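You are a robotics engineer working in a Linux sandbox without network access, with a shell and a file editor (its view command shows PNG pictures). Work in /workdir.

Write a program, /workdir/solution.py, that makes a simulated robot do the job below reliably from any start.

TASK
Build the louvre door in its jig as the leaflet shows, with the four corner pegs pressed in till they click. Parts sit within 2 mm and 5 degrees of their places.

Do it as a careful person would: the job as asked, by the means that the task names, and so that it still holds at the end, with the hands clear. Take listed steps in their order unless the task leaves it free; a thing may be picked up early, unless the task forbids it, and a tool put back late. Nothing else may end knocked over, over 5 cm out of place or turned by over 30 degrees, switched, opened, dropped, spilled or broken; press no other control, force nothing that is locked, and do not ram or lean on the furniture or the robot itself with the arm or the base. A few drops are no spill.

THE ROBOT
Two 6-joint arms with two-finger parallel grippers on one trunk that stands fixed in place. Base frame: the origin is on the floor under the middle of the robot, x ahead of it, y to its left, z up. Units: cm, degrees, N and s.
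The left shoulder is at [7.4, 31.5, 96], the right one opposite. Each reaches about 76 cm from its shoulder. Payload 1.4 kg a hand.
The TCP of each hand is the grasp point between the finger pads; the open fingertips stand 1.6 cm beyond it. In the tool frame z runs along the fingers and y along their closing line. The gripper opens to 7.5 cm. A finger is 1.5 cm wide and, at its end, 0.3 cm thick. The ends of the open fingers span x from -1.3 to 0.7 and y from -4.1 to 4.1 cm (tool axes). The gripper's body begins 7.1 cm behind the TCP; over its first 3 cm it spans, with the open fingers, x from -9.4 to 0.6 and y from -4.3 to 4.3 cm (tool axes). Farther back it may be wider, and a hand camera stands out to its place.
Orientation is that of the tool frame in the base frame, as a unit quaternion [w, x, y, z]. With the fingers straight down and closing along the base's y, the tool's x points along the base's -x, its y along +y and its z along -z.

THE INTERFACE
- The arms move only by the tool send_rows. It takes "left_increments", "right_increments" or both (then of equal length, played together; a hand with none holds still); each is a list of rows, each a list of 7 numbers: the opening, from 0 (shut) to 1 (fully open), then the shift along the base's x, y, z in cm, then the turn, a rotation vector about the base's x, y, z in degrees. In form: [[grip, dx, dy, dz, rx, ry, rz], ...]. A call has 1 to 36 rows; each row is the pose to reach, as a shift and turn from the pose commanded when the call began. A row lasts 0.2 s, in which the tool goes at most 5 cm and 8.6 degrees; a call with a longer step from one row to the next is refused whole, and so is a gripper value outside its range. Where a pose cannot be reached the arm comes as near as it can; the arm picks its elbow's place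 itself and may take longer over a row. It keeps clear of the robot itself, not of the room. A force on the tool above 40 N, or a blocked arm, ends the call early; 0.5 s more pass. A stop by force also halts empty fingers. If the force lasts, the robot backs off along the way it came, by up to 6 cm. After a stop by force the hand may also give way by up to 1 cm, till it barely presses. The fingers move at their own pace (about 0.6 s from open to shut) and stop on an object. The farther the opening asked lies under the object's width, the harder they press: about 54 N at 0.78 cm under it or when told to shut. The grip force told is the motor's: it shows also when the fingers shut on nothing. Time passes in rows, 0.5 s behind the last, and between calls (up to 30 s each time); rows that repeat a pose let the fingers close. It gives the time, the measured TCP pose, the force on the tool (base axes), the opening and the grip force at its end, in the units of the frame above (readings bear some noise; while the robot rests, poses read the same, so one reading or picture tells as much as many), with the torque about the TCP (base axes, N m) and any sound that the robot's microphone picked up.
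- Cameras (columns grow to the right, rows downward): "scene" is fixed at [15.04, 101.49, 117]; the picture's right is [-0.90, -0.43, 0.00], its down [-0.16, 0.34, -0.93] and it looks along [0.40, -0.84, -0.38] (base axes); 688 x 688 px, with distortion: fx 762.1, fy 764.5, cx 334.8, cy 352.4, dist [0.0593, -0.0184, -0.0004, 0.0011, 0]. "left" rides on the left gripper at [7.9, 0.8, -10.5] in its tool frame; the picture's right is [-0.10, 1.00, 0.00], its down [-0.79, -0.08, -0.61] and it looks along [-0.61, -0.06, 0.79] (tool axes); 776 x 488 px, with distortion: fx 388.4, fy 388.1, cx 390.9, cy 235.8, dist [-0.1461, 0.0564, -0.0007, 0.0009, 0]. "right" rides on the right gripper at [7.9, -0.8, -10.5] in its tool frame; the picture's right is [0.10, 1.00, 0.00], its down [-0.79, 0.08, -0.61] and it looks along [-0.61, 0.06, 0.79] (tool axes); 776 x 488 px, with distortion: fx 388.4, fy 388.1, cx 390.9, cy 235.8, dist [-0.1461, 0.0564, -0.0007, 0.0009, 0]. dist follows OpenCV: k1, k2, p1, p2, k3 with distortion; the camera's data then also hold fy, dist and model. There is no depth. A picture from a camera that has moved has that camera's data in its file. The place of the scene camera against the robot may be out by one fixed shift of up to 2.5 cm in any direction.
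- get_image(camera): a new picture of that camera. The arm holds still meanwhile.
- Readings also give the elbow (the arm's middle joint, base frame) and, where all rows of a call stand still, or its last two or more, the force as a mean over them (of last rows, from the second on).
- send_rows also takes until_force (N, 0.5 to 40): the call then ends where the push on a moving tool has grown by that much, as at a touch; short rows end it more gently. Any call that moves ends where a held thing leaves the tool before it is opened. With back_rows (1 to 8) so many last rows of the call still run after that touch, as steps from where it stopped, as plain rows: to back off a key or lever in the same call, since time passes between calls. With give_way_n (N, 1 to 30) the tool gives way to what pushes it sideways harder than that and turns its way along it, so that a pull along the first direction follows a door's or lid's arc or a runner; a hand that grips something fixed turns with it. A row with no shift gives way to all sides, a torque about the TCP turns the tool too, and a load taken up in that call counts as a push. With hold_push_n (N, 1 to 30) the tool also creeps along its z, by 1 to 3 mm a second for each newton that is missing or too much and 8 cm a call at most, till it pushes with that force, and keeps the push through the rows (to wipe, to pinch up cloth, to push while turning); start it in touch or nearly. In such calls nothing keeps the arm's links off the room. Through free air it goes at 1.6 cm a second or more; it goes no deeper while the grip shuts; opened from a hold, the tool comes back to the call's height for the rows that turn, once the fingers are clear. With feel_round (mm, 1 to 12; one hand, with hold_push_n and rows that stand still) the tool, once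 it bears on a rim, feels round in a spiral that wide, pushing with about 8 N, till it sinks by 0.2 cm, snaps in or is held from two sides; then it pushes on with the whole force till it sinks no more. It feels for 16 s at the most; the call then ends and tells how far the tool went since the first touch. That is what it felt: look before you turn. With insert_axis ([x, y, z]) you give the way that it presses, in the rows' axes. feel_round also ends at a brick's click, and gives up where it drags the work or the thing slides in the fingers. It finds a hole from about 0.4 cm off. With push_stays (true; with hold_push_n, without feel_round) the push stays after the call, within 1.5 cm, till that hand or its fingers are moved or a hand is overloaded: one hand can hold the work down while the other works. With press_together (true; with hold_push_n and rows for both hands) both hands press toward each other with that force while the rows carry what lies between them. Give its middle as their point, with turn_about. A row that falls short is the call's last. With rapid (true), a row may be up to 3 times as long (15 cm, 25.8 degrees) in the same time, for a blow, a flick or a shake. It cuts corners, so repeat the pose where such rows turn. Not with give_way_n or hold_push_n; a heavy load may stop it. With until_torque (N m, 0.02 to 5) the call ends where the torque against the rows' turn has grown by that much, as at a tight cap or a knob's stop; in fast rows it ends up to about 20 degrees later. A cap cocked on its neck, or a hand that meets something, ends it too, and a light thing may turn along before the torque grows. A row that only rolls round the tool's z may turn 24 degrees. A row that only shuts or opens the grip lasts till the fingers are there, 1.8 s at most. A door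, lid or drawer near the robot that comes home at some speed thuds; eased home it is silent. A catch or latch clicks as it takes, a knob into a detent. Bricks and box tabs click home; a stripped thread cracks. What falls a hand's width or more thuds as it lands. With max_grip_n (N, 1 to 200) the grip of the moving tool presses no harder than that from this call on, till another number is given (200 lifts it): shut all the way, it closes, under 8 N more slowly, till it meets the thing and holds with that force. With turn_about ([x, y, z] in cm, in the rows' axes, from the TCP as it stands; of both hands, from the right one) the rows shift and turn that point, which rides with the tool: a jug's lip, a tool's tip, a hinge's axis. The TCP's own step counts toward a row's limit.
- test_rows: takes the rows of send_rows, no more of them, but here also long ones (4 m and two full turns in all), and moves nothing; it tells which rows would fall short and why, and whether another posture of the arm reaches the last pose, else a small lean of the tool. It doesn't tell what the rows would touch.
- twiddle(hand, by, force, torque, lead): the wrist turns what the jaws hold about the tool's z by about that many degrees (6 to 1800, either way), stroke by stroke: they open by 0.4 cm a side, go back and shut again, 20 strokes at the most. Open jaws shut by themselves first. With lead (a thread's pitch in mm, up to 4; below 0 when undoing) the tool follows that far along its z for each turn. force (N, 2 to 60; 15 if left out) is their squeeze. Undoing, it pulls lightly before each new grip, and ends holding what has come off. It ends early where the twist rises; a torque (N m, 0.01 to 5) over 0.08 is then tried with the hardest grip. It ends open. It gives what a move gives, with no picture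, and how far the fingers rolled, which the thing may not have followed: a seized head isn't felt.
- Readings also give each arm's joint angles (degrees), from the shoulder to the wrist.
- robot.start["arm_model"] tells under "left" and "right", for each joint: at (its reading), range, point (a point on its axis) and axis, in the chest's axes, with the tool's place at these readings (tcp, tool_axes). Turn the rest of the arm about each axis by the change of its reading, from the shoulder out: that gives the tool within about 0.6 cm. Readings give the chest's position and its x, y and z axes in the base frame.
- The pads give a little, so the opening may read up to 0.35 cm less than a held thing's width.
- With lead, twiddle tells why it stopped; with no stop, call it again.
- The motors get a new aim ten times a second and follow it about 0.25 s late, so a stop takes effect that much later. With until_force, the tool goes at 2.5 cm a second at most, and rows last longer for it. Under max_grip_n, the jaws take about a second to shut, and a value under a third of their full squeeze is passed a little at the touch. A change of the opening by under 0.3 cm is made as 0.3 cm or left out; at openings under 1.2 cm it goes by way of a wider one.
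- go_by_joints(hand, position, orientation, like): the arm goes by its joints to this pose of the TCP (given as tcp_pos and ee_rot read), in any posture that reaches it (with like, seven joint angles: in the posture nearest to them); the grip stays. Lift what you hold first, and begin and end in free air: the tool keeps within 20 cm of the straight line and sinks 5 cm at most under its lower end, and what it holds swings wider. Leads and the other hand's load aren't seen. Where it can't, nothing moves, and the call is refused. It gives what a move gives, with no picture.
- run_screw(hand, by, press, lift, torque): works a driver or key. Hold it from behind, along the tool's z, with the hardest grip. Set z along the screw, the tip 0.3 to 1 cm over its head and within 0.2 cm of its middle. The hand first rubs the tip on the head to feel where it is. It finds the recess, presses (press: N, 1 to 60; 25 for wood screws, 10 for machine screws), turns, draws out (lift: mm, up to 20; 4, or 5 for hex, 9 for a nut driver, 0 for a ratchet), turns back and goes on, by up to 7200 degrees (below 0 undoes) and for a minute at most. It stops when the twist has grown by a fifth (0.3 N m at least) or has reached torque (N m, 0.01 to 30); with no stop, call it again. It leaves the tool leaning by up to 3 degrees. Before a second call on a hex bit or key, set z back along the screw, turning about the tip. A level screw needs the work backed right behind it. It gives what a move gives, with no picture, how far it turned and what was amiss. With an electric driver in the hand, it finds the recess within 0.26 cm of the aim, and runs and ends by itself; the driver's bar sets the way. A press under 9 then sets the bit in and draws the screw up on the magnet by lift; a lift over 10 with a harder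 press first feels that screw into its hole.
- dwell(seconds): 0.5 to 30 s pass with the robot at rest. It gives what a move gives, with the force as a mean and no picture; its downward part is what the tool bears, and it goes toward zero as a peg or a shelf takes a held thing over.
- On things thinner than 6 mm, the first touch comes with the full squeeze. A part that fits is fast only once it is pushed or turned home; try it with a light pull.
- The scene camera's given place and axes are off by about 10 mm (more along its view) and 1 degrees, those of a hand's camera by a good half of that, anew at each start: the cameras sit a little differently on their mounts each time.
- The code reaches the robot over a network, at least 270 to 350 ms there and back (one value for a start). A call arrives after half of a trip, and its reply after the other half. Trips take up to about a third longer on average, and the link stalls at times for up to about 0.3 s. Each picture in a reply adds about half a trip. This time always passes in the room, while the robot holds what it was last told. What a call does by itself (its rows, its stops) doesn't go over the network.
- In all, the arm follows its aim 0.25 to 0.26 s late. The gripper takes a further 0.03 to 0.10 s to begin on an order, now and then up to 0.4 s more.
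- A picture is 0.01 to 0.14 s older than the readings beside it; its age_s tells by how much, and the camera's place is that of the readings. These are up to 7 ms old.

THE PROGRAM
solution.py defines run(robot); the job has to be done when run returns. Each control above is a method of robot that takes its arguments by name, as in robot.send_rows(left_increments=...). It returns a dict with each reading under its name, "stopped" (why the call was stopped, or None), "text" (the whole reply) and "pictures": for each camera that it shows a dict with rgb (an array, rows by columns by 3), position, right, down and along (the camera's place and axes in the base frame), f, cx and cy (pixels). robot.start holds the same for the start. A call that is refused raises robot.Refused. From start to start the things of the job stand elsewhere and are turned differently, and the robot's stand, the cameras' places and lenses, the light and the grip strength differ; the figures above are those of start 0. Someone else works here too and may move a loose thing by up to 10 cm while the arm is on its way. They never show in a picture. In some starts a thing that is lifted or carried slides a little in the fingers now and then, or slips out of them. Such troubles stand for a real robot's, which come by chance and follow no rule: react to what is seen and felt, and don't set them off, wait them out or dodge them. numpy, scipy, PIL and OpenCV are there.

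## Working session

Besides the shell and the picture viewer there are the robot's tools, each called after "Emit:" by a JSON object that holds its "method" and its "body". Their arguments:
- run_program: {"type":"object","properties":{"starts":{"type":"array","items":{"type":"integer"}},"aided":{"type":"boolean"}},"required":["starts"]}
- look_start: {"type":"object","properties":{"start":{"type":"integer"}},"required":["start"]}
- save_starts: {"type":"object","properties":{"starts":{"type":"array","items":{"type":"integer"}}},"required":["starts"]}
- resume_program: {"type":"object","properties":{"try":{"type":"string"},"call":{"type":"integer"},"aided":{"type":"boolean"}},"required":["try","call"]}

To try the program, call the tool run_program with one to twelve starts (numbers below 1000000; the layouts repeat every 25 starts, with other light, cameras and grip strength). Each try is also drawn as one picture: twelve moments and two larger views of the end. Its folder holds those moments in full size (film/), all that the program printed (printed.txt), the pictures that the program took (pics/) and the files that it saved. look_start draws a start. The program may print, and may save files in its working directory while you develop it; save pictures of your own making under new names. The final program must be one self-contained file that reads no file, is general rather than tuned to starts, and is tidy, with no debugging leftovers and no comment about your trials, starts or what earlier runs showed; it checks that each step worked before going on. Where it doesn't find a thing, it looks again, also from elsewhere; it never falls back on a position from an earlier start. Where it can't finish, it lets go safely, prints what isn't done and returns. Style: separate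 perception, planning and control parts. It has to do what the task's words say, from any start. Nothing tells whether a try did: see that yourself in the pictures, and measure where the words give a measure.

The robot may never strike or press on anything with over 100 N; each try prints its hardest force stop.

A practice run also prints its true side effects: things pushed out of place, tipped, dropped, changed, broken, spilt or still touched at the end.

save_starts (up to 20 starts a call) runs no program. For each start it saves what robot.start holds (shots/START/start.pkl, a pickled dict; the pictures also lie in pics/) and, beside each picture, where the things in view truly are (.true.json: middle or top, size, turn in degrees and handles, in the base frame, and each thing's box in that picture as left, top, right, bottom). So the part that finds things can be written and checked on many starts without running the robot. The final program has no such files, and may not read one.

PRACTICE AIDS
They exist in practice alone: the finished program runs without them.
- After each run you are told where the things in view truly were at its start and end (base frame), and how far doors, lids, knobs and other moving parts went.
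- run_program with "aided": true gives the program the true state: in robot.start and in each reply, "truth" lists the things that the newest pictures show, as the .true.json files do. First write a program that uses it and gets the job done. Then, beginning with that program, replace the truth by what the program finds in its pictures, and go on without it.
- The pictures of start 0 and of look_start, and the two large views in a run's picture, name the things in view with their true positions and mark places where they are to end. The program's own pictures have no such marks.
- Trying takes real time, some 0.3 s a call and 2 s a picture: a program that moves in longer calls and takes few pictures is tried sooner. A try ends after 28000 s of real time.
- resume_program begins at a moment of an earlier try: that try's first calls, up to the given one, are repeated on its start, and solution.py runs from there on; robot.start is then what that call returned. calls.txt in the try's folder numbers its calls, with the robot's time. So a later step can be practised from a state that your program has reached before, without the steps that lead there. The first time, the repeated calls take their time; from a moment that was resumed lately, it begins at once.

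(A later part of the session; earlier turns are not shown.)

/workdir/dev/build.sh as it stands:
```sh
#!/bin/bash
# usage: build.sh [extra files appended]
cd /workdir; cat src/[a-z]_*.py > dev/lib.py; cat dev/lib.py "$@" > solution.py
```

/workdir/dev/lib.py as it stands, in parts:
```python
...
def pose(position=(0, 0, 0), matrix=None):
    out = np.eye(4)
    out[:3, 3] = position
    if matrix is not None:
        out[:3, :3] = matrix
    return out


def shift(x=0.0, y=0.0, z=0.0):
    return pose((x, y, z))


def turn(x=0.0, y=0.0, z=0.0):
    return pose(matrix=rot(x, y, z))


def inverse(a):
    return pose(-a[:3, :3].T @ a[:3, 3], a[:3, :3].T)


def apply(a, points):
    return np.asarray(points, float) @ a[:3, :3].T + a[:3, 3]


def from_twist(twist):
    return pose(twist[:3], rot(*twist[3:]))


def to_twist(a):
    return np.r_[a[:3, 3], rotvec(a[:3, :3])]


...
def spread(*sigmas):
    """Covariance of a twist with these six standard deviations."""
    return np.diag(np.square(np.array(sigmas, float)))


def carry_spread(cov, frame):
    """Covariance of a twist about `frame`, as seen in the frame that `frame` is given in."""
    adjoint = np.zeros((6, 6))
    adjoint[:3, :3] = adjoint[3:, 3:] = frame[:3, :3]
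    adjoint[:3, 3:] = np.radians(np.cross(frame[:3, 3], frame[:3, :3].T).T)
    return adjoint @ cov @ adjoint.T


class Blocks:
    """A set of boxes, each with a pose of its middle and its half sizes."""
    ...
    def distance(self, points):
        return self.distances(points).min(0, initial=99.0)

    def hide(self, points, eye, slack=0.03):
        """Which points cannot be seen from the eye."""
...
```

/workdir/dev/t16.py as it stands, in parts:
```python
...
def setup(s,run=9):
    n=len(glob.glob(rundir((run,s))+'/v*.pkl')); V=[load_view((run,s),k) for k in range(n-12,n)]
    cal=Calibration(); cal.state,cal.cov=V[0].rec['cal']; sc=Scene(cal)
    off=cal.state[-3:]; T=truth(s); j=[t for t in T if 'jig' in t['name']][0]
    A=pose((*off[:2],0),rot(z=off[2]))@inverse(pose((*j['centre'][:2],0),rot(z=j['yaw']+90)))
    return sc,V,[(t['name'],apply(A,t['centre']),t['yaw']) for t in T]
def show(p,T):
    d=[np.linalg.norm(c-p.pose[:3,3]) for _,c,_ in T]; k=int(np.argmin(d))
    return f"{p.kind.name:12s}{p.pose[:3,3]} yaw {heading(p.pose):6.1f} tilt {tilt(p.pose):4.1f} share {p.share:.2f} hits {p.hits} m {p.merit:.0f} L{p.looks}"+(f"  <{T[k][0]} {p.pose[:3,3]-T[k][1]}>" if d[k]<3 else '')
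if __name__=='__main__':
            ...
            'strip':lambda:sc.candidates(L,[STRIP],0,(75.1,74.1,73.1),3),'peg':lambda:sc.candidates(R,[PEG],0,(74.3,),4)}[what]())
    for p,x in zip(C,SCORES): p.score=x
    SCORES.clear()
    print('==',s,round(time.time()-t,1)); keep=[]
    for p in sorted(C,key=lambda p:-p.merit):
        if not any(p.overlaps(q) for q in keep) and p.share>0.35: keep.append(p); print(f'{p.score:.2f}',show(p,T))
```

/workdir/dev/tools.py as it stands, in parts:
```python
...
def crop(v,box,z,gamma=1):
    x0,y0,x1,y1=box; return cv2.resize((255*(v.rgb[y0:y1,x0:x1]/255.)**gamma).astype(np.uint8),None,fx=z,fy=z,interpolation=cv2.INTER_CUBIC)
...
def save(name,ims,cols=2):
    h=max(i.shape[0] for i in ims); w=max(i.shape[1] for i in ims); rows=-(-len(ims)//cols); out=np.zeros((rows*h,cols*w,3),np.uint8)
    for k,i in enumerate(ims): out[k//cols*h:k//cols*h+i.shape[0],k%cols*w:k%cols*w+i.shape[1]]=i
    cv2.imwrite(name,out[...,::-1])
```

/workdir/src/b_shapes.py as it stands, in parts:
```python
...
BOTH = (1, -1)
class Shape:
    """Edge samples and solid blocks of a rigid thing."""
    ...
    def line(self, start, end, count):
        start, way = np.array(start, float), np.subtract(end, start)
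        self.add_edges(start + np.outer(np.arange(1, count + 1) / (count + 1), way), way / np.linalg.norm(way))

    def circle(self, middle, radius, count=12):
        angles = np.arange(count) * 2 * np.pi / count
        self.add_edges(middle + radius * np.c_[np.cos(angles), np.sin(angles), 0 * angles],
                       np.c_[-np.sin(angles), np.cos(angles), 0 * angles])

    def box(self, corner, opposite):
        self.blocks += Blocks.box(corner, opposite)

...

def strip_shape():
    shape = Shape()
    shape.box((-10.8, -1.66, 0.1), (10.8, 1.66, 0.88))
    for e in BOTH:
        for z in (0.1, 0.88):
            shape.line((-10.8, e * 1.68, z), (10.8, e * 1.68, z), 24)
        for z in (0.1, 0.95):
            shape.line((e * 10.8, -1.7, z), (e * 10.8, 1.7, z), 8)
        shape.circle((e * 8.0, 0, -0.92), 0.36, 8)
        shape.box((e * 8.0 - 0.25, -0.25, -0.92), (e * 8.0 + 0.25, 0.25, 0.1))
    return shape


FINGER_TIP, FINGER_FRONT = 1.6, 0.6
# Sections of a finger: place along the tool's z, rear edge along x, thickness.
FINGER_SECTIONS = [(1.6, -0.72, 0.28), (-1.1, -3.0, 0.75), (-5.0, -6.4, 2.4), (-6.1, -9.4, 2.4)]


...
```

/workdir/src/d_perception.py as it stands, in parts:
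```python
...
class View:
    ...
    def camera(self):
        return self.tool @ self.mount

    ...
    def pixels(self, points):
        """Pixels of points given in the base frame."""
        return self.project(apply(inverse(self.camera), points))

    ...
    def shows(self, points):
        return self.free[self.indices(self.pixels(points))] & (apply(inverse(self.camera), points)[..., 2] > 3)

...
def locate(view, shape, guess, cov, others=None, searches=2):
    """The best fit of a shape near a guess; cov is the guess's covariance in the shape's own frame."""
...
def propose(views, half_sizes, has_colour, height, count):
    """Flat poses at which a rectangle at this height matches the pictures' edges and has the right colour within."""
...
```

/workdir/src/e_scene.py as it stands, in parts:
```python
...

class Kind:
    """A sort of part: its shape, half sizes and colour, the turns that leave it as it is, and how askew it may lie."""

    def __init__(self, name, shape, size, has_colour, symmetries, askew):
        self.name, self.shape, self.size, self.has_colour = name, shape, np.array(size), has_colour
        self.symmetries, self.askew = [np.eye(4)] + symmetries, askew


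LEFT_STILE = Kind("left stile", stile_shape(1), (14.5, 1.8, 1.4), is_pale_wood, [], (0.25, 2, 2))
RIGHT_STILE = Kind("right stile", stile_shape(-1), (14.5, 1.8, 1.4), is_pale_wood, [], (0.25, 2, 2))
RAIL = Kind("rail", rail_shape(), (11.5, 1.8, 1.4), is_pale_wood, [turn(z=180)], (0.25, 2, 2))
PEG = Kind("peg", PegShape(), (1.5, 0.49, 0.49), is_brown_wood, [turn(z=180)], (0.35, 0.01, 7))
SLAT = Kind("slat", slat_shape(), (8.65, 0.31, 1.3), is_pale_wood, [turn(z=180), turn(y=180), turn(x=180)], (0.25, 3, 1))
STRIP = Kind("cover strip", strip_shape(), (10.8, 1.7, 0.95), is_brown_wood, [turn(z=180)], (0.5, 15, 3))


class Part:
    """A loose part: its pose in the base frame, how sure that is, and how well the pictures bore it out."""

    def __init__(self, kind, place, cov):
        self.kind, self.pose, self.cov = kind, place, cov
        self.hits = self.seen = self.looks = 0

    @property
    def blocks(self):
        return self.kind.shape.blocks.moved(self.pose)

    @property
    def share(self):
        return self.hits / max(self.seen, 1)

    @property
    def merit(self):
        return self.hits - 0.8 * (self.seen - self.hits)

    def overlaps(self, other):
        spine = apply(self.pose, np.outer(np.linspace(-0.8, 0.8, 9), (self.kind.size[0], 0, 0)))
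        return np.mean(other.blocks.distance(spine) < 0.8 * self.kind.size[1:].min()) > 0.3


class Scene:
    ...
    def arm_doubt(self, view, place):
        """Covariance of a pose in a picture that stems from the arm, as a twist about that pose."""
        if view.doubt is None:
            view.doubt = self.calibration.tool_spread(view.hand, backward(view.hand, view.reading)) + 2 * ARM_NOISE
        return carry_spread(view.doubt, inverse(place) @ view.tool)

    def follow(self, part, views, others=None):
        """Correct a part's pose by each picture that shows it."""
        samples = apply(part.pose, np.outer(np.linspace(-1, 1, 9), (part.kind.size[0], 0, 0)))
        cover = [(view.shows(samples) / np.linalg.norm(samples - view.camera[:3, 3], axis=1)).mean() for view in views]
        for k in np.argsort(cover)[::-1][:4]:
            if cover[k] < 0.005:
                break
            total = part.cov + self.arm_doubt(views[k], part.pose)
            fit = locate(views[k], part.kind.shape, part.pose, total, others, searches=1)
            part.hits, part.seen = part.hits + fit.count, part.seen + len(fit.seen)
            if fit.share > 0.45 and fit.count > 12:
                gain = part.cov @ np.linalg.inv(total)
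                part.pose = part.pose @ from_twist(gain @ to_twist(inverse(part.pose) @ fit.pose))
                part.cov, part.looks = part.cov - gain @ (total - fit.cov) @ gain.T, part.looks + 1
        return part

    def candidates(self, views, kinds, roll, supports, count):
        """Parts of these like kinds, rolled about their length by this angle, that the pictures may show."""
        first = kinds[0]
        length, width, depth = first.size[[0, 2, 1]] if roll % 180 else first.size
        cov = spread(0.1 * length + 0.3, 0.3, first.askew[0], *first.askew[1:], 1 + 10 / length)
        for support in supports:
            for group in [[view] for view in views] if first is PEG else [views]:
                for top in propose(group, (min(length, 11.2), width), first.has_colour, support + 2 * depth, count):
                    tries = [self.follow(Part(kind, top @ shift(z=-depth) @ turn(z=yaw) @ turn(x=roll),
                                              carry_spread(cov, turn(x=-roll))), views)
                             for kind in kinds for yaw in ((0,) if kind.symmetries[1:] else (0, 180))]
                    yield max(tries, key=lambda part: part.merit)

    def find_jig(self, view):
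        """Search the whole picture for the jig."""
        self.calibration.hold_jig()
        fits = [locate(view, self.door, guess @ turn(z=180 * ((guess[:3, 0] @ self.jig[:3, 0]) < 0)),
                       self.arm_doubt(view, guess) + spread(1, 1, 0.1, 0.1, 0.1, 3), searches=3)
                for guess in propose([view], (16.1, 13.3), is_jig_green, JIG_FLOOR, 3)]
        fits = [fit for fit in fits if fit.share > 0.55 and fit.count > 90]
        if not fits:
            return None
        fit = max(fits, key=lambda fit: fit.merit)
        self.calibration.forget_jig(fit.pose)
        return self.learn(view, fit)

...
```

```bash
cd /workdir/dev; python3 t16.py peg 0 1 3 5 8 9 > /tmp/o1 & python3 t16.py peg 10 13 18 19 23 24 > /tmp/o2; wait; cat /tmp/o1 /tmp/o2 | awk '/==/{n=0} n++<7' | sed 's/peg  *//' | cut -c1-90
```

```text
== 0 4.7
0.66 [ 38.61 -23.79  75.26] yaw   67.0 tilt  0.9 share 0.79 hits 154 m 122 L4
0.60 [ 59.61 -34.49  74.94] yaw  113.5 tilt  0.6 share 0.73 hits 169 m 119 L4
0.65 [ 54.97 -33.87  74.86] yaw  112.7 tilt  1.0 share 0.73 hits 168 m 118 L4
0.52 [ 65.62 -34.28  74.97] yaw  100.2 tilt  0.4 share 0.51 hits 119 m 29 L4
0.62 [34.75  1.34 75.55] yaw    4.1 tilt  0.3 share 0.50 hits 111 m 21 L4
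0.65 [36.17 27.06 75.12] yaw    2.0 tilt  0.4 share 0.52 hits 41 m 11 L1
== 1 4.4
0.60 [ 53.63 -36.43  74.5 ] yaw    0.1 tilt  2.0 share 0.77 hits 179 m 137 L4
0.81 [ 36.32 -35.22  74.65] yaw   19.7 tilt  2.2 share 0.75 hits 168 m 123 L4
0.72 [ 57.75 -22.35  75.23] yaw    3.1 tilt  1.8 share 0.74 hits 170 m 121 L4
0.65 [ 45.11 -37.23  74.51] yaw  132.8 tilt  2.7 share 0.70 hits 139 m 91 L4
0.58 [67.79  2.37 74.95] yaw   92.1 tilt  2.2 share 0.55 hits 125 m 42 L4
0.61 [54.05 -5.24 75.05] yaw    2.8 tilt  4.0 share 0.52 hits 108 m 29 L3
== 3 4.3
0.76 [ 42.15 -37.17  74.41] yaw  154.9 tilt  7.3 share 0.74 hits 168 m 120 L4
0.67 [ 29.73 -26.2   74.39] yaw  105.6 tilt  4.1 share 0.70 hits 117 m 78 L3
0.84 [ 32.32 -18.12  75.02] yaw   21.0 tilt  4.4 share 0.70 hits 117 m 77 L3
0.62 [70.16  4.42 74.73] yaw   93.9 tilt  6.1 share 0.52 hits 119 m 31 L4
0.64 [71.74  5.36 74.81] yaw   87.9 tilt  0.2 share 0.50 hits 115 m 23 L3
0.63 [ 57.48 -34.02  74.93] yaw   92.6 tilt  1.1 share 0.49 hits 108 m 19 L2
== 5 4.3
0.82 [ 63.86 -35.89  75.3 ] yaw   17.4 tilt  2.3 share 0.76 hits 180 m 135 L4
0.75 [ 43.26 -51.92  74.81] yaw   84.0 tilt  3.2 share 0.73 hits 164 m 114 L4
0.78 [ 51.59 -48.29  74.66] yaw   -1.5 tilt  1.1 share 0.74 hits 145 m 103 L4
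0.67 [ 50.24 -52.45  74.78] yaw  124.4 tilt  1.5 share 0.73 hits 127 m 90 L3
0.63 [ 75.43 -19.72  75.04] yaw   88.2 tilt  0.6 share 0.55 hits 128 m 43 L4
0.63 [ 74.68 -22.62  75.  ] yaw   86.6 tilt  2.4 share 0.55 hits 110 m 37 L4
== 8 4.4
0.75 [ 48.59 -22.55  75.33] yaw    8.4 tilt  2.5 share 0.77 hits 182 m 139 L4
0.71 [ 37.29 -35.52  74.6 ] yaw   74.7 tilt  1.2 share 0.68 hits 132 m 83 L4
0.57 [59.66 -5.94 74.81] yaw   97.3 tilt  8.3 share 0.60 hits 134 m 62 L4
0.67 [ 24.87 -35.46  74.76] yaw   65.4 tilt  3.2 share 0.65 hits 88 m 50 L3
0.75 [ 18.3  -27.14  75.22] yaw   14.4 tilt  3.5 share 0.56 hits 93 m 35 L3
0.65 [28.29 -6.25 74.86] yaw    0.1 tilt  2.9 share 0.52 hits 117 m 31 L2
== 9 4.5
0.70 [ 43.38 -48.    74.67] yaw  126.4 tilt  1.7 share 0.75 hits 173 m 127 L4
0.80 [ 31.22 -35.68  75.2 ] yaw   79.0 tilt  0.9 share 0.80 hits 135 m 108 L3
0.76 [ 26.77 -33.15  75.23] yaw  109.5 tilt  0.4 share 0.72 hits 125 m 87 L3
0.69 [ 59.33 -21.01  75.15] yaw  151.0 tilt  1.2 share 0.58 hits 133 m 57 L4
0.57 [ 69.79 -10.18  75.26] yaw   73.5 tilt  6.3 share 0.56 hits 114 m 44 L4
0.59 [ 68.48 -10.62  75.14] yaw   79.7 tilt  0.5 share 0.54 hits 112 m 35 L3
== 10 4.7
0.72 [ 53.41 -31.32  75.3 ] yaw   19.0 tilt  4.1 share 0.78 hits 180 m 138 L4
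0.76 [ 54.23 -25.79  75.16] yaw  164.2 tilt  3.7 share 0.75 hits 173 m 127 L4
0.80 [ 22.97 -25.95  75.06] yaw   13.3 tilt  1.2 share 0.71 hits 119 m 81 L3
0.74 [ 22.65 -41.89  74.6 ] yaw  169.3 tilt  1.6 share 0.74 hits 86 m 62 L2
0.74 [26.64 -1.46 74.66] yaw   -2.3 tilt  1.5 share 0.52 hits 94 m 24 L2
0.67 [51.12 22.7  75.45] yaw   -3.3 tilt  1.5 share 0.50 hits 115 m 21 L3
== 13 4.4
0.71 [ 33.15 -37.32  74.82] yaw   84.8 tilt  0.6 share 0.76 hits 129 m 97 L3
0.73 [ 48.25 -46.65  74.58] yaw    3.8 tilt  2.4 share 0.68 hits 154 m 96 L4
0.78 [ 38.6  -40.8   75.28] yaw  110.3 tilt  3.8 share 0.79 hits 106 m 83 L3
0.58 [ 61.49 -47.87  74.95] yaw  113.1 tilt  3.7 share 0.63 hits 142 m 76 L4
0.61 [ 81.31 -13.06  75.07] yaw   93.8 tilt  7.2 share 0.57 hits 133 m 52 L4
0.65 [ 80.3  -15.77  74.93] yaw   98.6 tilt 10.7 share 0.51 hits 105 m 25 L3
== 18 4.4
0.74 [ 48.45 -52.29  74.83] yaw  117.7 tilt  2.2 share 0.81 hits 184 m 150 L4
0.81 [ 36.99 -37.57  75.25] yaw  100.0 tilt  1.1 share 0.76 hits 130 m 97 L3
0.76 [ 36.11 -40.33  75.19] yaw  104.9 tilt  3.5 share 0.71 hits 100 m 67 L3
0.60 [35.25 -9.31 74.98] yaw   89.8 tilt  2.4 share 0.51 hits 115 m 27 L3
0.70 [ 39.62 -11.47  75.39] yaw    5.5 tilt  4.7 share 0.50 hits 110 m 23 L2
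0.59 [ 64.84 -12.71  75.  ] yaw   -0.5 tilt  2.9 share 0.47 hits 109 m 11 L2
== 19 4.6
0.72 [ 54.85 -42.76  74.59] yaw  157.8 tilt  1.5 share 0.81 hits 190 m 155 L4
0.72 [ 54.7  -26.04  75.5 ] yaw  136.6 tilt  0.6 share 0.74 hits 166 m 119 L4
0.78 [ 32.7  -27.68  75.33] yaw   70.1 tilt  0.3 share 0.73 hits 123 m 86 L3
0.83 [ 52.33 -35.03  74.79] yaw   61.2 tilt  0.8 share 0.63 hits 127 m 68 L4
0.67 [31.28  4.38 75.08] yaw    6.2 tilt  5.1 share 0.50 hits 113 m 21 L3
0.66 [60.63  4.59 75.39] yaw   86.8 tilt  0.5 share 0.49 hits 110 m 17 L3
== 23 4.4
0.67 [ 56.79 -36.    75.21] yaw   60.9 tilt  0.5 share 0.71 hits 156 m 105 L4
0.69 [ 50.21 -35.46  74.69] yaw  129.5 tilt  1.1 share 0.76 hits 131 m 98 L3
0.66 [ 30.57 -33.34  75.04] yaw   21.9 tilt  2.0 share 0.76 hits 85 m 63 L2
0.60 [ 30.68 -28.3   74.57] yaw   34.1 tilt  4.0 share 0.55 hits 93 m 32 L3
0.62 [74.73  7.46 75.25] yaw  121.0 tilt  6.5 share 0.52 hits 106 m 28 L3
0.61 [72.87  6.72 74.85] yaw   87.6 tilt  0.1 share 0.48 hits 112 m 16 L4
== 24 4.5
0.71 [ 47.27 -30.36  75.19] yaw   63.9 tilt  1.1 share 0.81 hits 189 m 155 L4
0.72 [ 32.61 -34.1   75.36] yaw   84.6 tilt  1.8 share 0.77 hits 170 m 128 L4
0.70 [ 44.02 -46.13  75.06] yaw   44.2 tilt  1.7 share 0.64 hits 140 m 77 L4
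0.68 [ 37.85 -44.77  74.6 ] yaw   35.6 tilt  0.9 share 0.59 hits 127 m 57 L4
0.72 [20.58 -7.17 74.88] yaw    0.2 tilt  0.1 share 0.58 hits 114 m 49 L4
0.71 [60.93 -8.71 75.37] yaw  104.5 tilt  2.4 share 0.55 hits 113 m 38 L3
```

```bash
cd /workdir/dev; cat > t17.py <<'EOF'
from t16 import *
ims=[]
for s,c in ((1,(47,61,75.7)),(8,(22,61,75)),(9,(36,53.6,75)),(19,(44,55,75.6))):
    sc,V,T=setup(s)
    for v in V[:3]:
        p=v.pixels(np.array(c,float)); x0=int(np.clip(p[0]-130,0,776-260)); y0=int(np.clip(p[1]-110,0,488-220))
        ims.append(crop(v,(x0,y0,x0+260,y0+220),2))
save('/tmp/a.png',ims,3)
EOF
python3 t17.py
```

```text
(no output)
```

View /tmp/a.png

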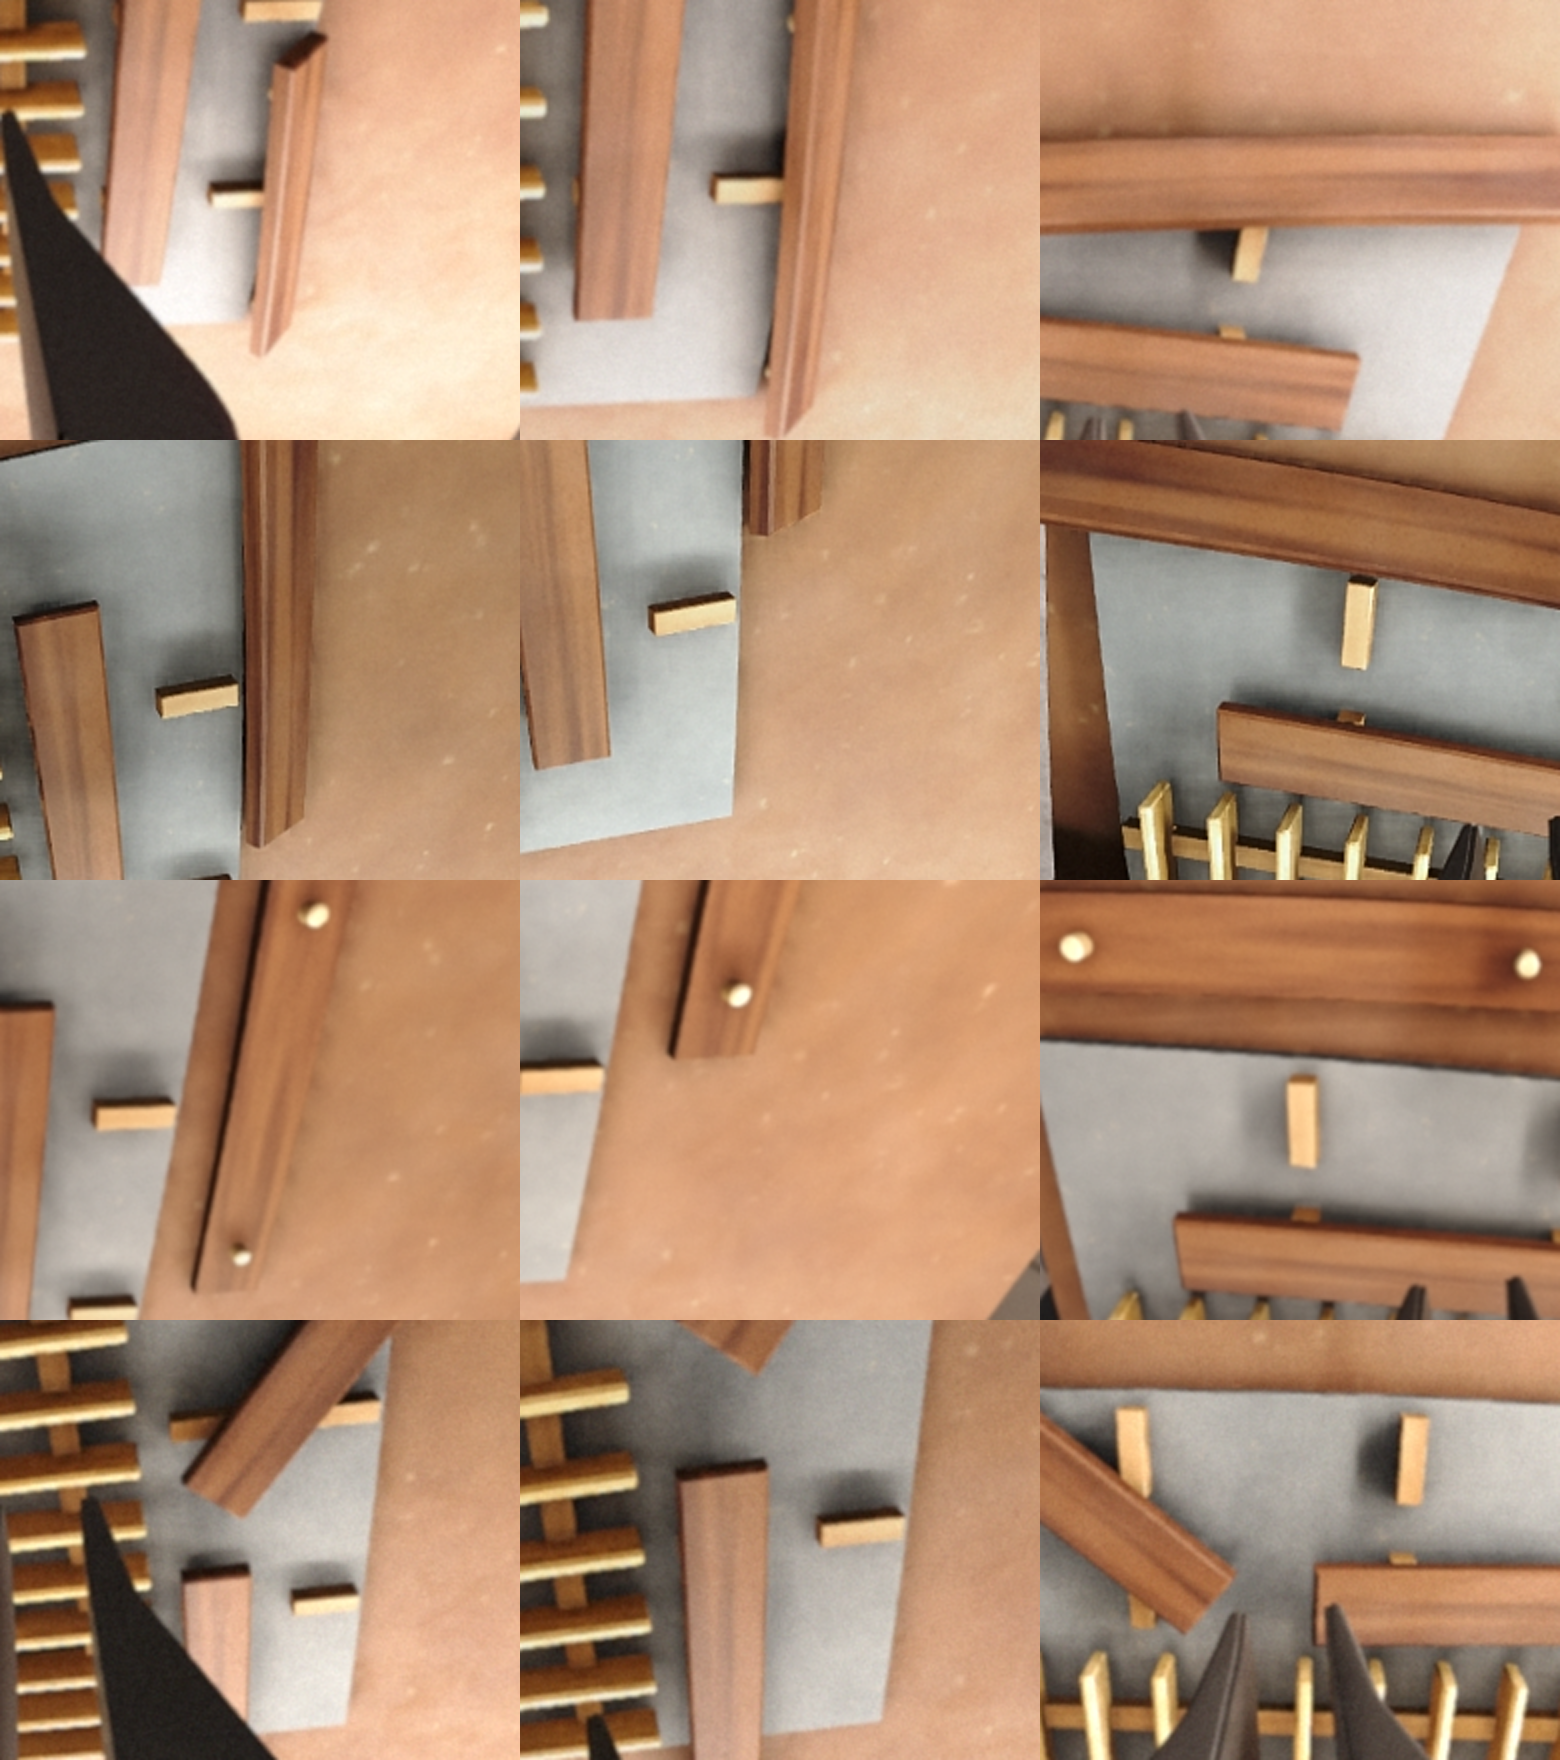

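```bash
cd /workdir && python3 - <<'EOF'
p='src/b_shapes.py'; s=open(p).read()
i=s.index('def strip_shape'); j=s.index('FINGER_TIP, FINGER_FRONT')
s=s[:i]+'''def strip_shape():
    """The origin is the middle of the board; the dowels point down."""
    shape = Shape()
    shape.box((-10.8, -1.66, -0.42), (10.8, 1.66, 0.36))
    for e in BOTH:
        for z in (-0.42, 0.36):
            shape.line((-10.8, e * 1.68, z), (10.8, e * 1.68, z), 14)
        for z in (-0.42, 0.42):
            shape.line((e * 10.8, -1.7, z), (e * 10.8, 1.7, z), 10)
        for y in (1.69, -1.69):
            shape.line((e * 10.8, y, -0.5), (e * 10.8, y, 0.42), 3)
        shape.circle((e * 8.0, 0, -1.44), 0.36, 8)
        shape.box((e * 8.0 - 0.25, -0.25, -1.44), (e * 8.0 + 0.25, 0.25, -0.42))
    return shape


'''+s[j:]
open(p,'w').write(s)

p='src/e_scene.py'; s=open(p).read()
s=s.replace('(10.8, 1.7, 0.95), is_brown_wood, [turn(z=180)], (0.5, 15, 3))','(10.8, 1.7, 0.42), is_brown_wood, [turn(z=180)], (0.4, 8, 3))')
s=s.replace('''        self.hits = self.seen = self.looks = 0
''','''        self.hits = self.seen = self.looks = 0
        self.tints = []
''')
i=s.index('    def follow('); j=s.index('    def find_jig(')
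s=s[:i]+'''    def follow(self, part, views, others=None):
        """Correct a part's pose by each picture that shows it."""
        def cover(view):
            return (view.shows(part.spine) / np.linalg.norm(part.spine - view.camera[:3, 3], axis=1)).mean()

        for view in sorted((view for view in views if cover(view) > 0.005), key=cover, reverse=True)[:4]:
            total = part.cov + self.arm_doubt(view, part.pose)
            fit = locate(view, part.kind.shape, part.pose, total, others, searches=1)
            move = to_twist(inverse(part.pose) @ fit.pose)
            coloured = part.kind.coloured(view, fit.pose, others)
            part.hits += coloured * fit.count - move @ np.linalg.solve(total, move)
            part.seen += len(fit.seen)
            if coloured * fit.share > 0.4 and fit.count > 12:
                gain = part.cov @ np.linalg.inv(total)
                part.pose = part.pose @ from_twist(gain @ move)
                part.cov, part.looks = part.cov - gain @ (total - fit.cov) @ gain.T, part.looks + 1
        return part

    def candidates(self, views, kinds, rolls, heights, count, others=None):
        """Parts of these like kinds, rolled about their length by one of these angles, that the pictures may show."""
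        first = kinds[0]
        length, width, depth = first.size[[0, 2, 1]] if rolls[0] % 180 else first.size
        cov = spread(0.1 * length + 0.3, 0.3, *first.askew, 1 + 10 / length)
        for height, group in itertools.product(heights, [[view] for view in views] if first is PEG else [views]):
            for top in propose(group, (min(length, 11.2), width), first.has_colour, height, count):
                if others is None or others.distance(top[None, :3, 3])[0] > 0.3:
                    tries = [Part(kind, top @ shift(z=-depth) @ turn(z=yaw) @ turn(x=roll), carry_spread(cov, turn(x=-roll)))
                             for kind in kinds for roll in rolls for yaw in ((0,) if kind.symmetries[1:] else (0, 180))]
                    yield max((self.follow(part, views, others) for part in tries), key=lambda part: part.merit)

'''+s[j:]
s=s.replace('''        self.symmetries, self.askew = [np.eye(4)] + symmetries, askew
''','''        self.symmetries, self.askew = [np.eye(4)] + symmetries, askew

    def coloured(self, view, place, others):
        """The share of the part's inner points that have its colour; a peg is also darker than what lies beside it."""
        length, width, depth = np.minimum(self.size, 9)
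        along = np.linspace(-0.8, 0.8, 12) * length
        points = apply(place, np.c_[along, np.resize([0.4, -0.4], 12) * width, 0 * along])
        points = points[view.shows(points) & ~(others or Blocks()).hide(points + (0, 0, depth), view.camera[:3, 3])]
        if not len(points):
            return 1.0
        colours = view.colours(points)
        good = self.has_colour(colours)
        if self is PEG:
            aside = np.cross(place[:3, 0], place[:3, 3] - view.camera[:3, 3])
            beside = [view.colours(points + side * 0.95 * aside / np.linalg.norm(aside)) for side in BOTH]
            STATS.append((place[:3,3],np.median(colours,0),np.median(beside[0],0),np.median(beside[1],0)))
        return min(1.0, good.mean() / 0.8)
''').replace("class Kind:","STATS=[]\nclass Kind:")
s=s.replace('''    @property
    def share(self):''','''    @property
    def spine(self):
        return apply(self.pose, np.outer(np.linspace(-0.9, 0.9, 9), (self.kind.size[0], 0, 0)))

    @property
    def share(self):''')
s=s.replace('''        spine = apply(self.pose, np.outer(np.linspace(-0.8, 0.8, 9), (self.kind.size[0], 0, 0)))
        return np.mean(other.blocks.distance(spine) < 0.8 * self.kind.size[1:].min()) > 0.3''','''        below = [other.blocks.distance(self.spine - (0, 0, depth)) for depth in (-2, -1, 0, 1, 2)]
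        return np.mean(np.min(below, 0) < 0.4) > 0.3''')
open(p,'w').write(s)
EOF
dev/build.sh; cd dev; python3 - <<'EOF'
s=open('t16.py').read()
i=s.index("    C=list("); j=s.index("    for p,x in zip")
s=s[:i]+'''    C=list({'frame':lambda:sc.candidates(R,[RAIL,LEFT_STILE,RIGHT_STILE],(0,),(77.7,76.8),5),'slat':lambda:sc.candidates(L,[SLAT],(0,),(77.7,),13),
            'strip':lambda:sc.candidates(L,[STRIP],(0,180,40,-40),(76.9,76,75),4),'peg':lambda:sc.candidates(R,[PEG],(0,),(75.4,),4)}[what]())
'''+s[s.index("    print('=='"):]
s=s.replace("print(f'{p.score:.2f}',show(p,T))","print(show(p,T))").replace("hits {p.hits} ","")
open('t16.py','w').write(s)
EOF
python3 t16.py strip 1 8 9 | cut -c1-140 >/tmp/o1 & python3 t16.py strip 19 23 24 | cut -c1-140 > /tmp/o2; wait; cat /tmp/o1 /tmp/o2| awk '/==/{n=0} n++<5'
cat > t18.py <<'EOF'
from t16 import *
for s in (0,3,8,9,13,23,24):
    sc,V,T=setup(s); R=V[4:]; keep=[]
    for p in sorted(sc.candidates(R,[PEG],(0,),(75.4,),4),key=lambda p:-p.merit):
        if not any(p.overlaps(q) for q in keep) and p.share>0.4 and len(keep)<6:
            keep.append(p); STATS.clear()
            for v in R:
                if v.shows(p.spine).all(): PEG.coloured(v,p.pose,None)
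            a=np.array([x[1:] for x in STATS]); c=np.median(a[:,0],0); b=np.sort(a[:,1:,0]/a[:,:1,0],1); g=np.sort(a[:,1:,1]/a[:,:1,1],1)
            print(s,p.pose[:2,3].round(),f'{p.share:.2f} r {c[0]:.0f} g/r {c[1]/c[0]:.2f} b/r {c[2]/c[0]:.2f} beside r',np.median(b,0),'g',np.median(g,0))
EOF
python3 t18.py
```

```text
== 1 4.6
cover strip [46.66 62.12 76.07] yaw    6.3 tilt 40.3 share 0.78 m 133 L3  <cover strip [-0.13  0.71  0.37]>
cover strip [39.64 54.09 76.43] yaw  178.3 tilt  0.9 share 0.73 m 90 L3  <cover strip [0.01 0.52 0.43]>
cover strip [39.65 43.85 74.61] yaw   88.1 tilt  4.3 share 0.65 m 67 L3
cover strip [36.19 40.27 74.8 ] yaw   88.0 tilt  3.1 share 0.57 m 36 L3  <louvre slat [ 1.5  -1.58 -1.6 ]>
== 8 4.1
cover strip [31.28 53.18 76.56] yaw    7.4 tilt  1.4 share 0.89 m 151 L3  <cover strip [-0.33  0.33  0.56]>
cover strip [21.83 61.54 75.68] yaw    8.4 tilt 31.9 share 0.93 m 96 L2  <cover strip [-0.45  0.5   0.78]>
cover strip [70.72 71.9  76.38] yaw   89.8 tilt  1.0 share 0.48 m 7 L2
cover strip [43.12 43.21 74.31] yaw   96.9 tilt 43.4 share 0.40 m -12 L1  <louvre slat [-0.69  0.86 -2.09]>
== 9 4.8
cover strip [36.04 53.75 74.61] yaw    1.1 tilt 176.4 share 0.81 m 135 L3  <cover strip [ 0.1   0.12 -0.39]>
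cover strip [41.47 41.62 76.44] yaw  178.9 tilt  0.1 share 0.79 m 105 L3  <cover strip [0.21 0.26 0.44]>
cover strip [48.35 28.41 74.4 ] yaw   88.5 tilt  3.0 share 0.51 m 25 L3  <louvre slat [-0.45 -0.95 -2.  ]>
cover strip [44.93 29.19 74.76] yaw   88.8 tilt 13.0 share 0.46 m 6 L3  <louvre slat [-0.77 -0.21 -1.64]>
== 19 4.3
cover strip [55.86 53.29 75.68] yaw    3.5 tilt  4.7 share 0.71 m 93 L3  <cover strip [0.13 0.4  0.08]>
cover strip [31.76 58.62 76.19] yaw  144.3 tilt  3.8 share 0.87 m 89 L2  <cover strip [-0.39  0.38  0.59]>
cover strip [46.98 40.99 74.61] yaw   92.9 tilt 40.3 share 0.46 m 4 L2  <louvre slat [-1.52  0.38 -1.79]>
cover strip [24.87 49.03 74.36] yaw   92.7 tilt  1.8 share 0.45 m 2 L2
== 23 4.3
cover strip [52.28 58.86 76.19] yaw   12.1 tilt  7.6 share 0.75 m 125 L3  <cover strip [-0.09  0.29  0.19]>
cover strip [45.69 52.22 76.49] yaw    3.7 tilt  0.9 share 0.80 m 105 L3  <cover strip [-0.11  0.28  0.49]>
cover strip [27.47 49.38 74.93] yaw   94.0 tilt 25.6 share 0.41 m -10 L3
cover strip [44.31 39.67 74.62] yaw   94.3 tilt  2.0 share 0.39 m -15 L2  <louvre slat [-0.76 -0.26 -1.78]>
== 24 4.8
cover strip [32.42 42.17 76.44] yaw   -0.0 tilt  0.2 share 0.80 m 100 L3  <cover strip [0.24 0.45 0.44]>
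cover strip [29.8  49.39 76.26] yaw   17.0 tilt  5.7 share 0.71 m 89 L3  <cover strip [0.19 0.4  0.46]>
cover strip [35.66 29.74 76.01] yaw   89.8 tilt  3.2 share 0.50 m 18 L3  <louvre slat [-1.22 -0.13 -0.39]>
cover strip [39.24 29.7  74.91] yaw   89.5 tilt 178.7 share 0.49 m 15 L2  <louvre slat [-0.74 -0.09 -1.49]>
0 [ 39. -24.] 0.75 r 108 g/r 0.61 b/r 0.46 beside r [1.14 1.31] g [1.9  2.17]
0 [ 55. -34.] 0.71 r 80 g/r 0.58 b/r 0.43 beside r [1.15 1.51] g [1.21 1.68]
0 [ 60. -35.] 0.69 r 71 g/r 0.56 b/r 0.40 beside r [1.64 1.86] g [1.73 2.21]
0 [36. 27.] 0.52 r 86 g/r 0.69 b/r 0.41 beside r [1.94 2.92] g [3.27 3.65]
3 [ 42. -37.] 0.71 r 136 g/r 0.61 b/r 0.42 beside r [0.98 1.16] g [1.08 1.33]
3 [ 30. -26.] 0.69 r 150 g/r 0.63 b/r 0.43 beside r [0.83 1.12] g [0.83 1.3 ]
3 [ 32. -18.] 0.66 r 157 g/r 0.65 b/r 0.44 beside r [0.85 1.04] g [1.2  1.46]
3 [71.  6.] 0.48 r 113 g/r 0.77 b/r 0.41 beside r [0.81 1.1 ] g [0.86 1.13]
3 [ 58. -34.] 0.44 r 77 g/r 0.52 b/r 0.36 beside r [0.81 1.49] g [1.   1.95]
3 [73.  7.] 0.43 r 123 g/r 0.75 b/r 0.40 beside r [0.88 0.96] g [0.84 0.94]
8 [ 49. -23.] 0.76 r 102 g/r 0.53 b/r 0.34 beside r [1.14 1.4 ] g [1.71 1.85]
8 [ 37. -35.] 0.62 r 99 g/r 0.53 b/r 0.33 beside r [1.34 1.46] g [1.54 1.68]
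8 [ 25. -36.] 0.62 r 94 g/r 0.54 b/r 0.37 beside r [1.05 1.38] g [1.11 1.59]
8 [60. -4.] 0.46 r 124 g/r 0.73 b/r 0.35 beside r [0.85 1.06] g [0.82 1.09]
8 [ 18. -27.] 0.46 r 86 g/r 0.64 b/r 0.49 beside r [0.96 1.27] g [1.39 2.15]
8 [50.  6.] 0.45 r 226 g/r 0.79 b/r 0.53 beside r [0.35 0.56] g [0.38 0.66]
9 [ 43. -48.] 0.72 r 106 g/r 0.54 b/r 0.31 beside r [1.22 1.37] g [1.39 1.62]
9 [ 31. -36.] 0.78 r 119 g/r 0.59 b/r 0.41 beside r [1.03 1.22] g [1.6  1.96]
9 [ 27. -33.] 0.71 r 135 g/r 0.62 b/r 0.40 beside r [0.83 1.08] g [1.24 1.62]
9 [ 59. -21.] 0.57 r 89 g/r 0.53 b/r 0.36 beside r [0.87 1.31] g [1.39 2.  ]
9 [ 68. -11.] 0.50 r 117 g/r 0.71 b/r 0.34 beside r [0.75 1.06] g [0.87 1.08]
9 [ 70. -10.] 0.47 r 117 g/r 0.71 b/r 0.34 beside r [0.88 1.04] g [0.85 1.04]
13 [ 33. -37.] 0.73 r 145 g/r 0.59 b/r 0.44 beside r [1.03 1.27] g [1.14 1.48]
13 [ 48. -46.] 0.65 r 153 g/r 0.63 b/r 0.43 beside r [0.78 1.07] g [0.73 1.17]
13 [ 39. -41.] 0.75 r 132 g/r 0.61 b/r 0.45 beside r [1.3  1.33] g [2.04 2.08]
13 [ 34. -38.] 0.49 r 153 g/r 0.65 b/r 0.47 beside r [0.98 1.31] g [0.91 1.96]
13 [ 61. -48.] 0.47 r 70 g/r 0.51 b/r 0.36 beside r [1.98 2.1 ] g [2.28 2.4 ]
13 [39. -6.] 0.45 r 228 g/r 0.55 b/r 0.49 beside r [0.59 0.89] g [0.65 1.91]
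23 [ 50. -35.] 0.73 r 135 g/r 0.58 b/r 0.32 beside r [0.98 1.12] g [1.12 1.3 ]
23 [ 57. -36.] 0.62 r 87 g/r 0.56 b/r 0.38 beside r [1.46 1.65] g [1.57 1.88]
23 [ 31. -34.] 0.62 r 132 g/r 0.63 b/r 0.47 beside r [0.97 1.27] g [1.05 1.43]
23 [ 31. -28.] 0.52 r 141 g/r 0.60 b/r 0.40 beside r [0.92 1.11] g [0.99 1.3 ]
23 [73.  7.] 0.47 r 149 g/r 0.76 b/r 0.40 beside r [0.8  0.98] g [0.84 1.  ]
23 [ 56. -36.] 0.47 r 96 g/r 0.58 b/r 0.39 beside r [1.14 1.41] g [1.17 1.52]
24 [ 47. -30.] 0.81 r 98 g/r 0.60 b/r 0.44 beside r [1.11 1.44] g [1.7  2.26]
24 [ 32. -34.] 0.75 r 80 g/r 0.57 b/r 0.44 beside r [1.24 1.55] g [2.1  2.32]
24 [ 44. -46.] 0.54 r 71 g/r 0.53 b/r 0.37 beside r [1.32 1.54] g [1.23 1.56]
24 [ 38. -45.] 0.54 r 92 g/r 0.58 b/r 0.39 beside r [0.82 1.1 ] g [0.81 1.15]
24 [61. -8.] 0.50 r 93 g/r 0.71 b/r 0.35 beside r [0.92 1.19] g [0.91 1.21]
24 [45. -7.] 0.43 r 121 g/r 0.73 b/r 0.41 beside r [0.48 1.43] g [0.82 1.97]
```

```bash
cd /workdir/dev; cat > t19.py <<'EOF'
from t16 import *
ims=[]
for s,ks in ((8,(0,2,3,4,9,10)),(24,(3,11))):
    sc,V,T=setup(s)
    for k in ks:
        v=V[k]; im=(255*(v.rgb/255.)**.6).astype(np.uint8)
        for z,col in ((80,(255,0,0)),(90,(0,255,0))):
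            pts=np.array([(13.5,y,z) for y in np.arange(-43,43.1,1)]+[(x,y,z) for x in np.arange(0,13.5,1) for y in (-43,43)])
            for p in v.pixels(pts)[v.shows(pts)]: cv2.circle(im,tuple(p.astype(int)),1,col,-1)
        cv2.putText(im,f'{s}/{k} {v.camera[:3,3].round()}',(5,480),0,.6,(255,0,255),2); ims.append(im)
save('/tmp/a.png',ims,2)
EOF
python3 t19.py
```

```text
(no output)
```

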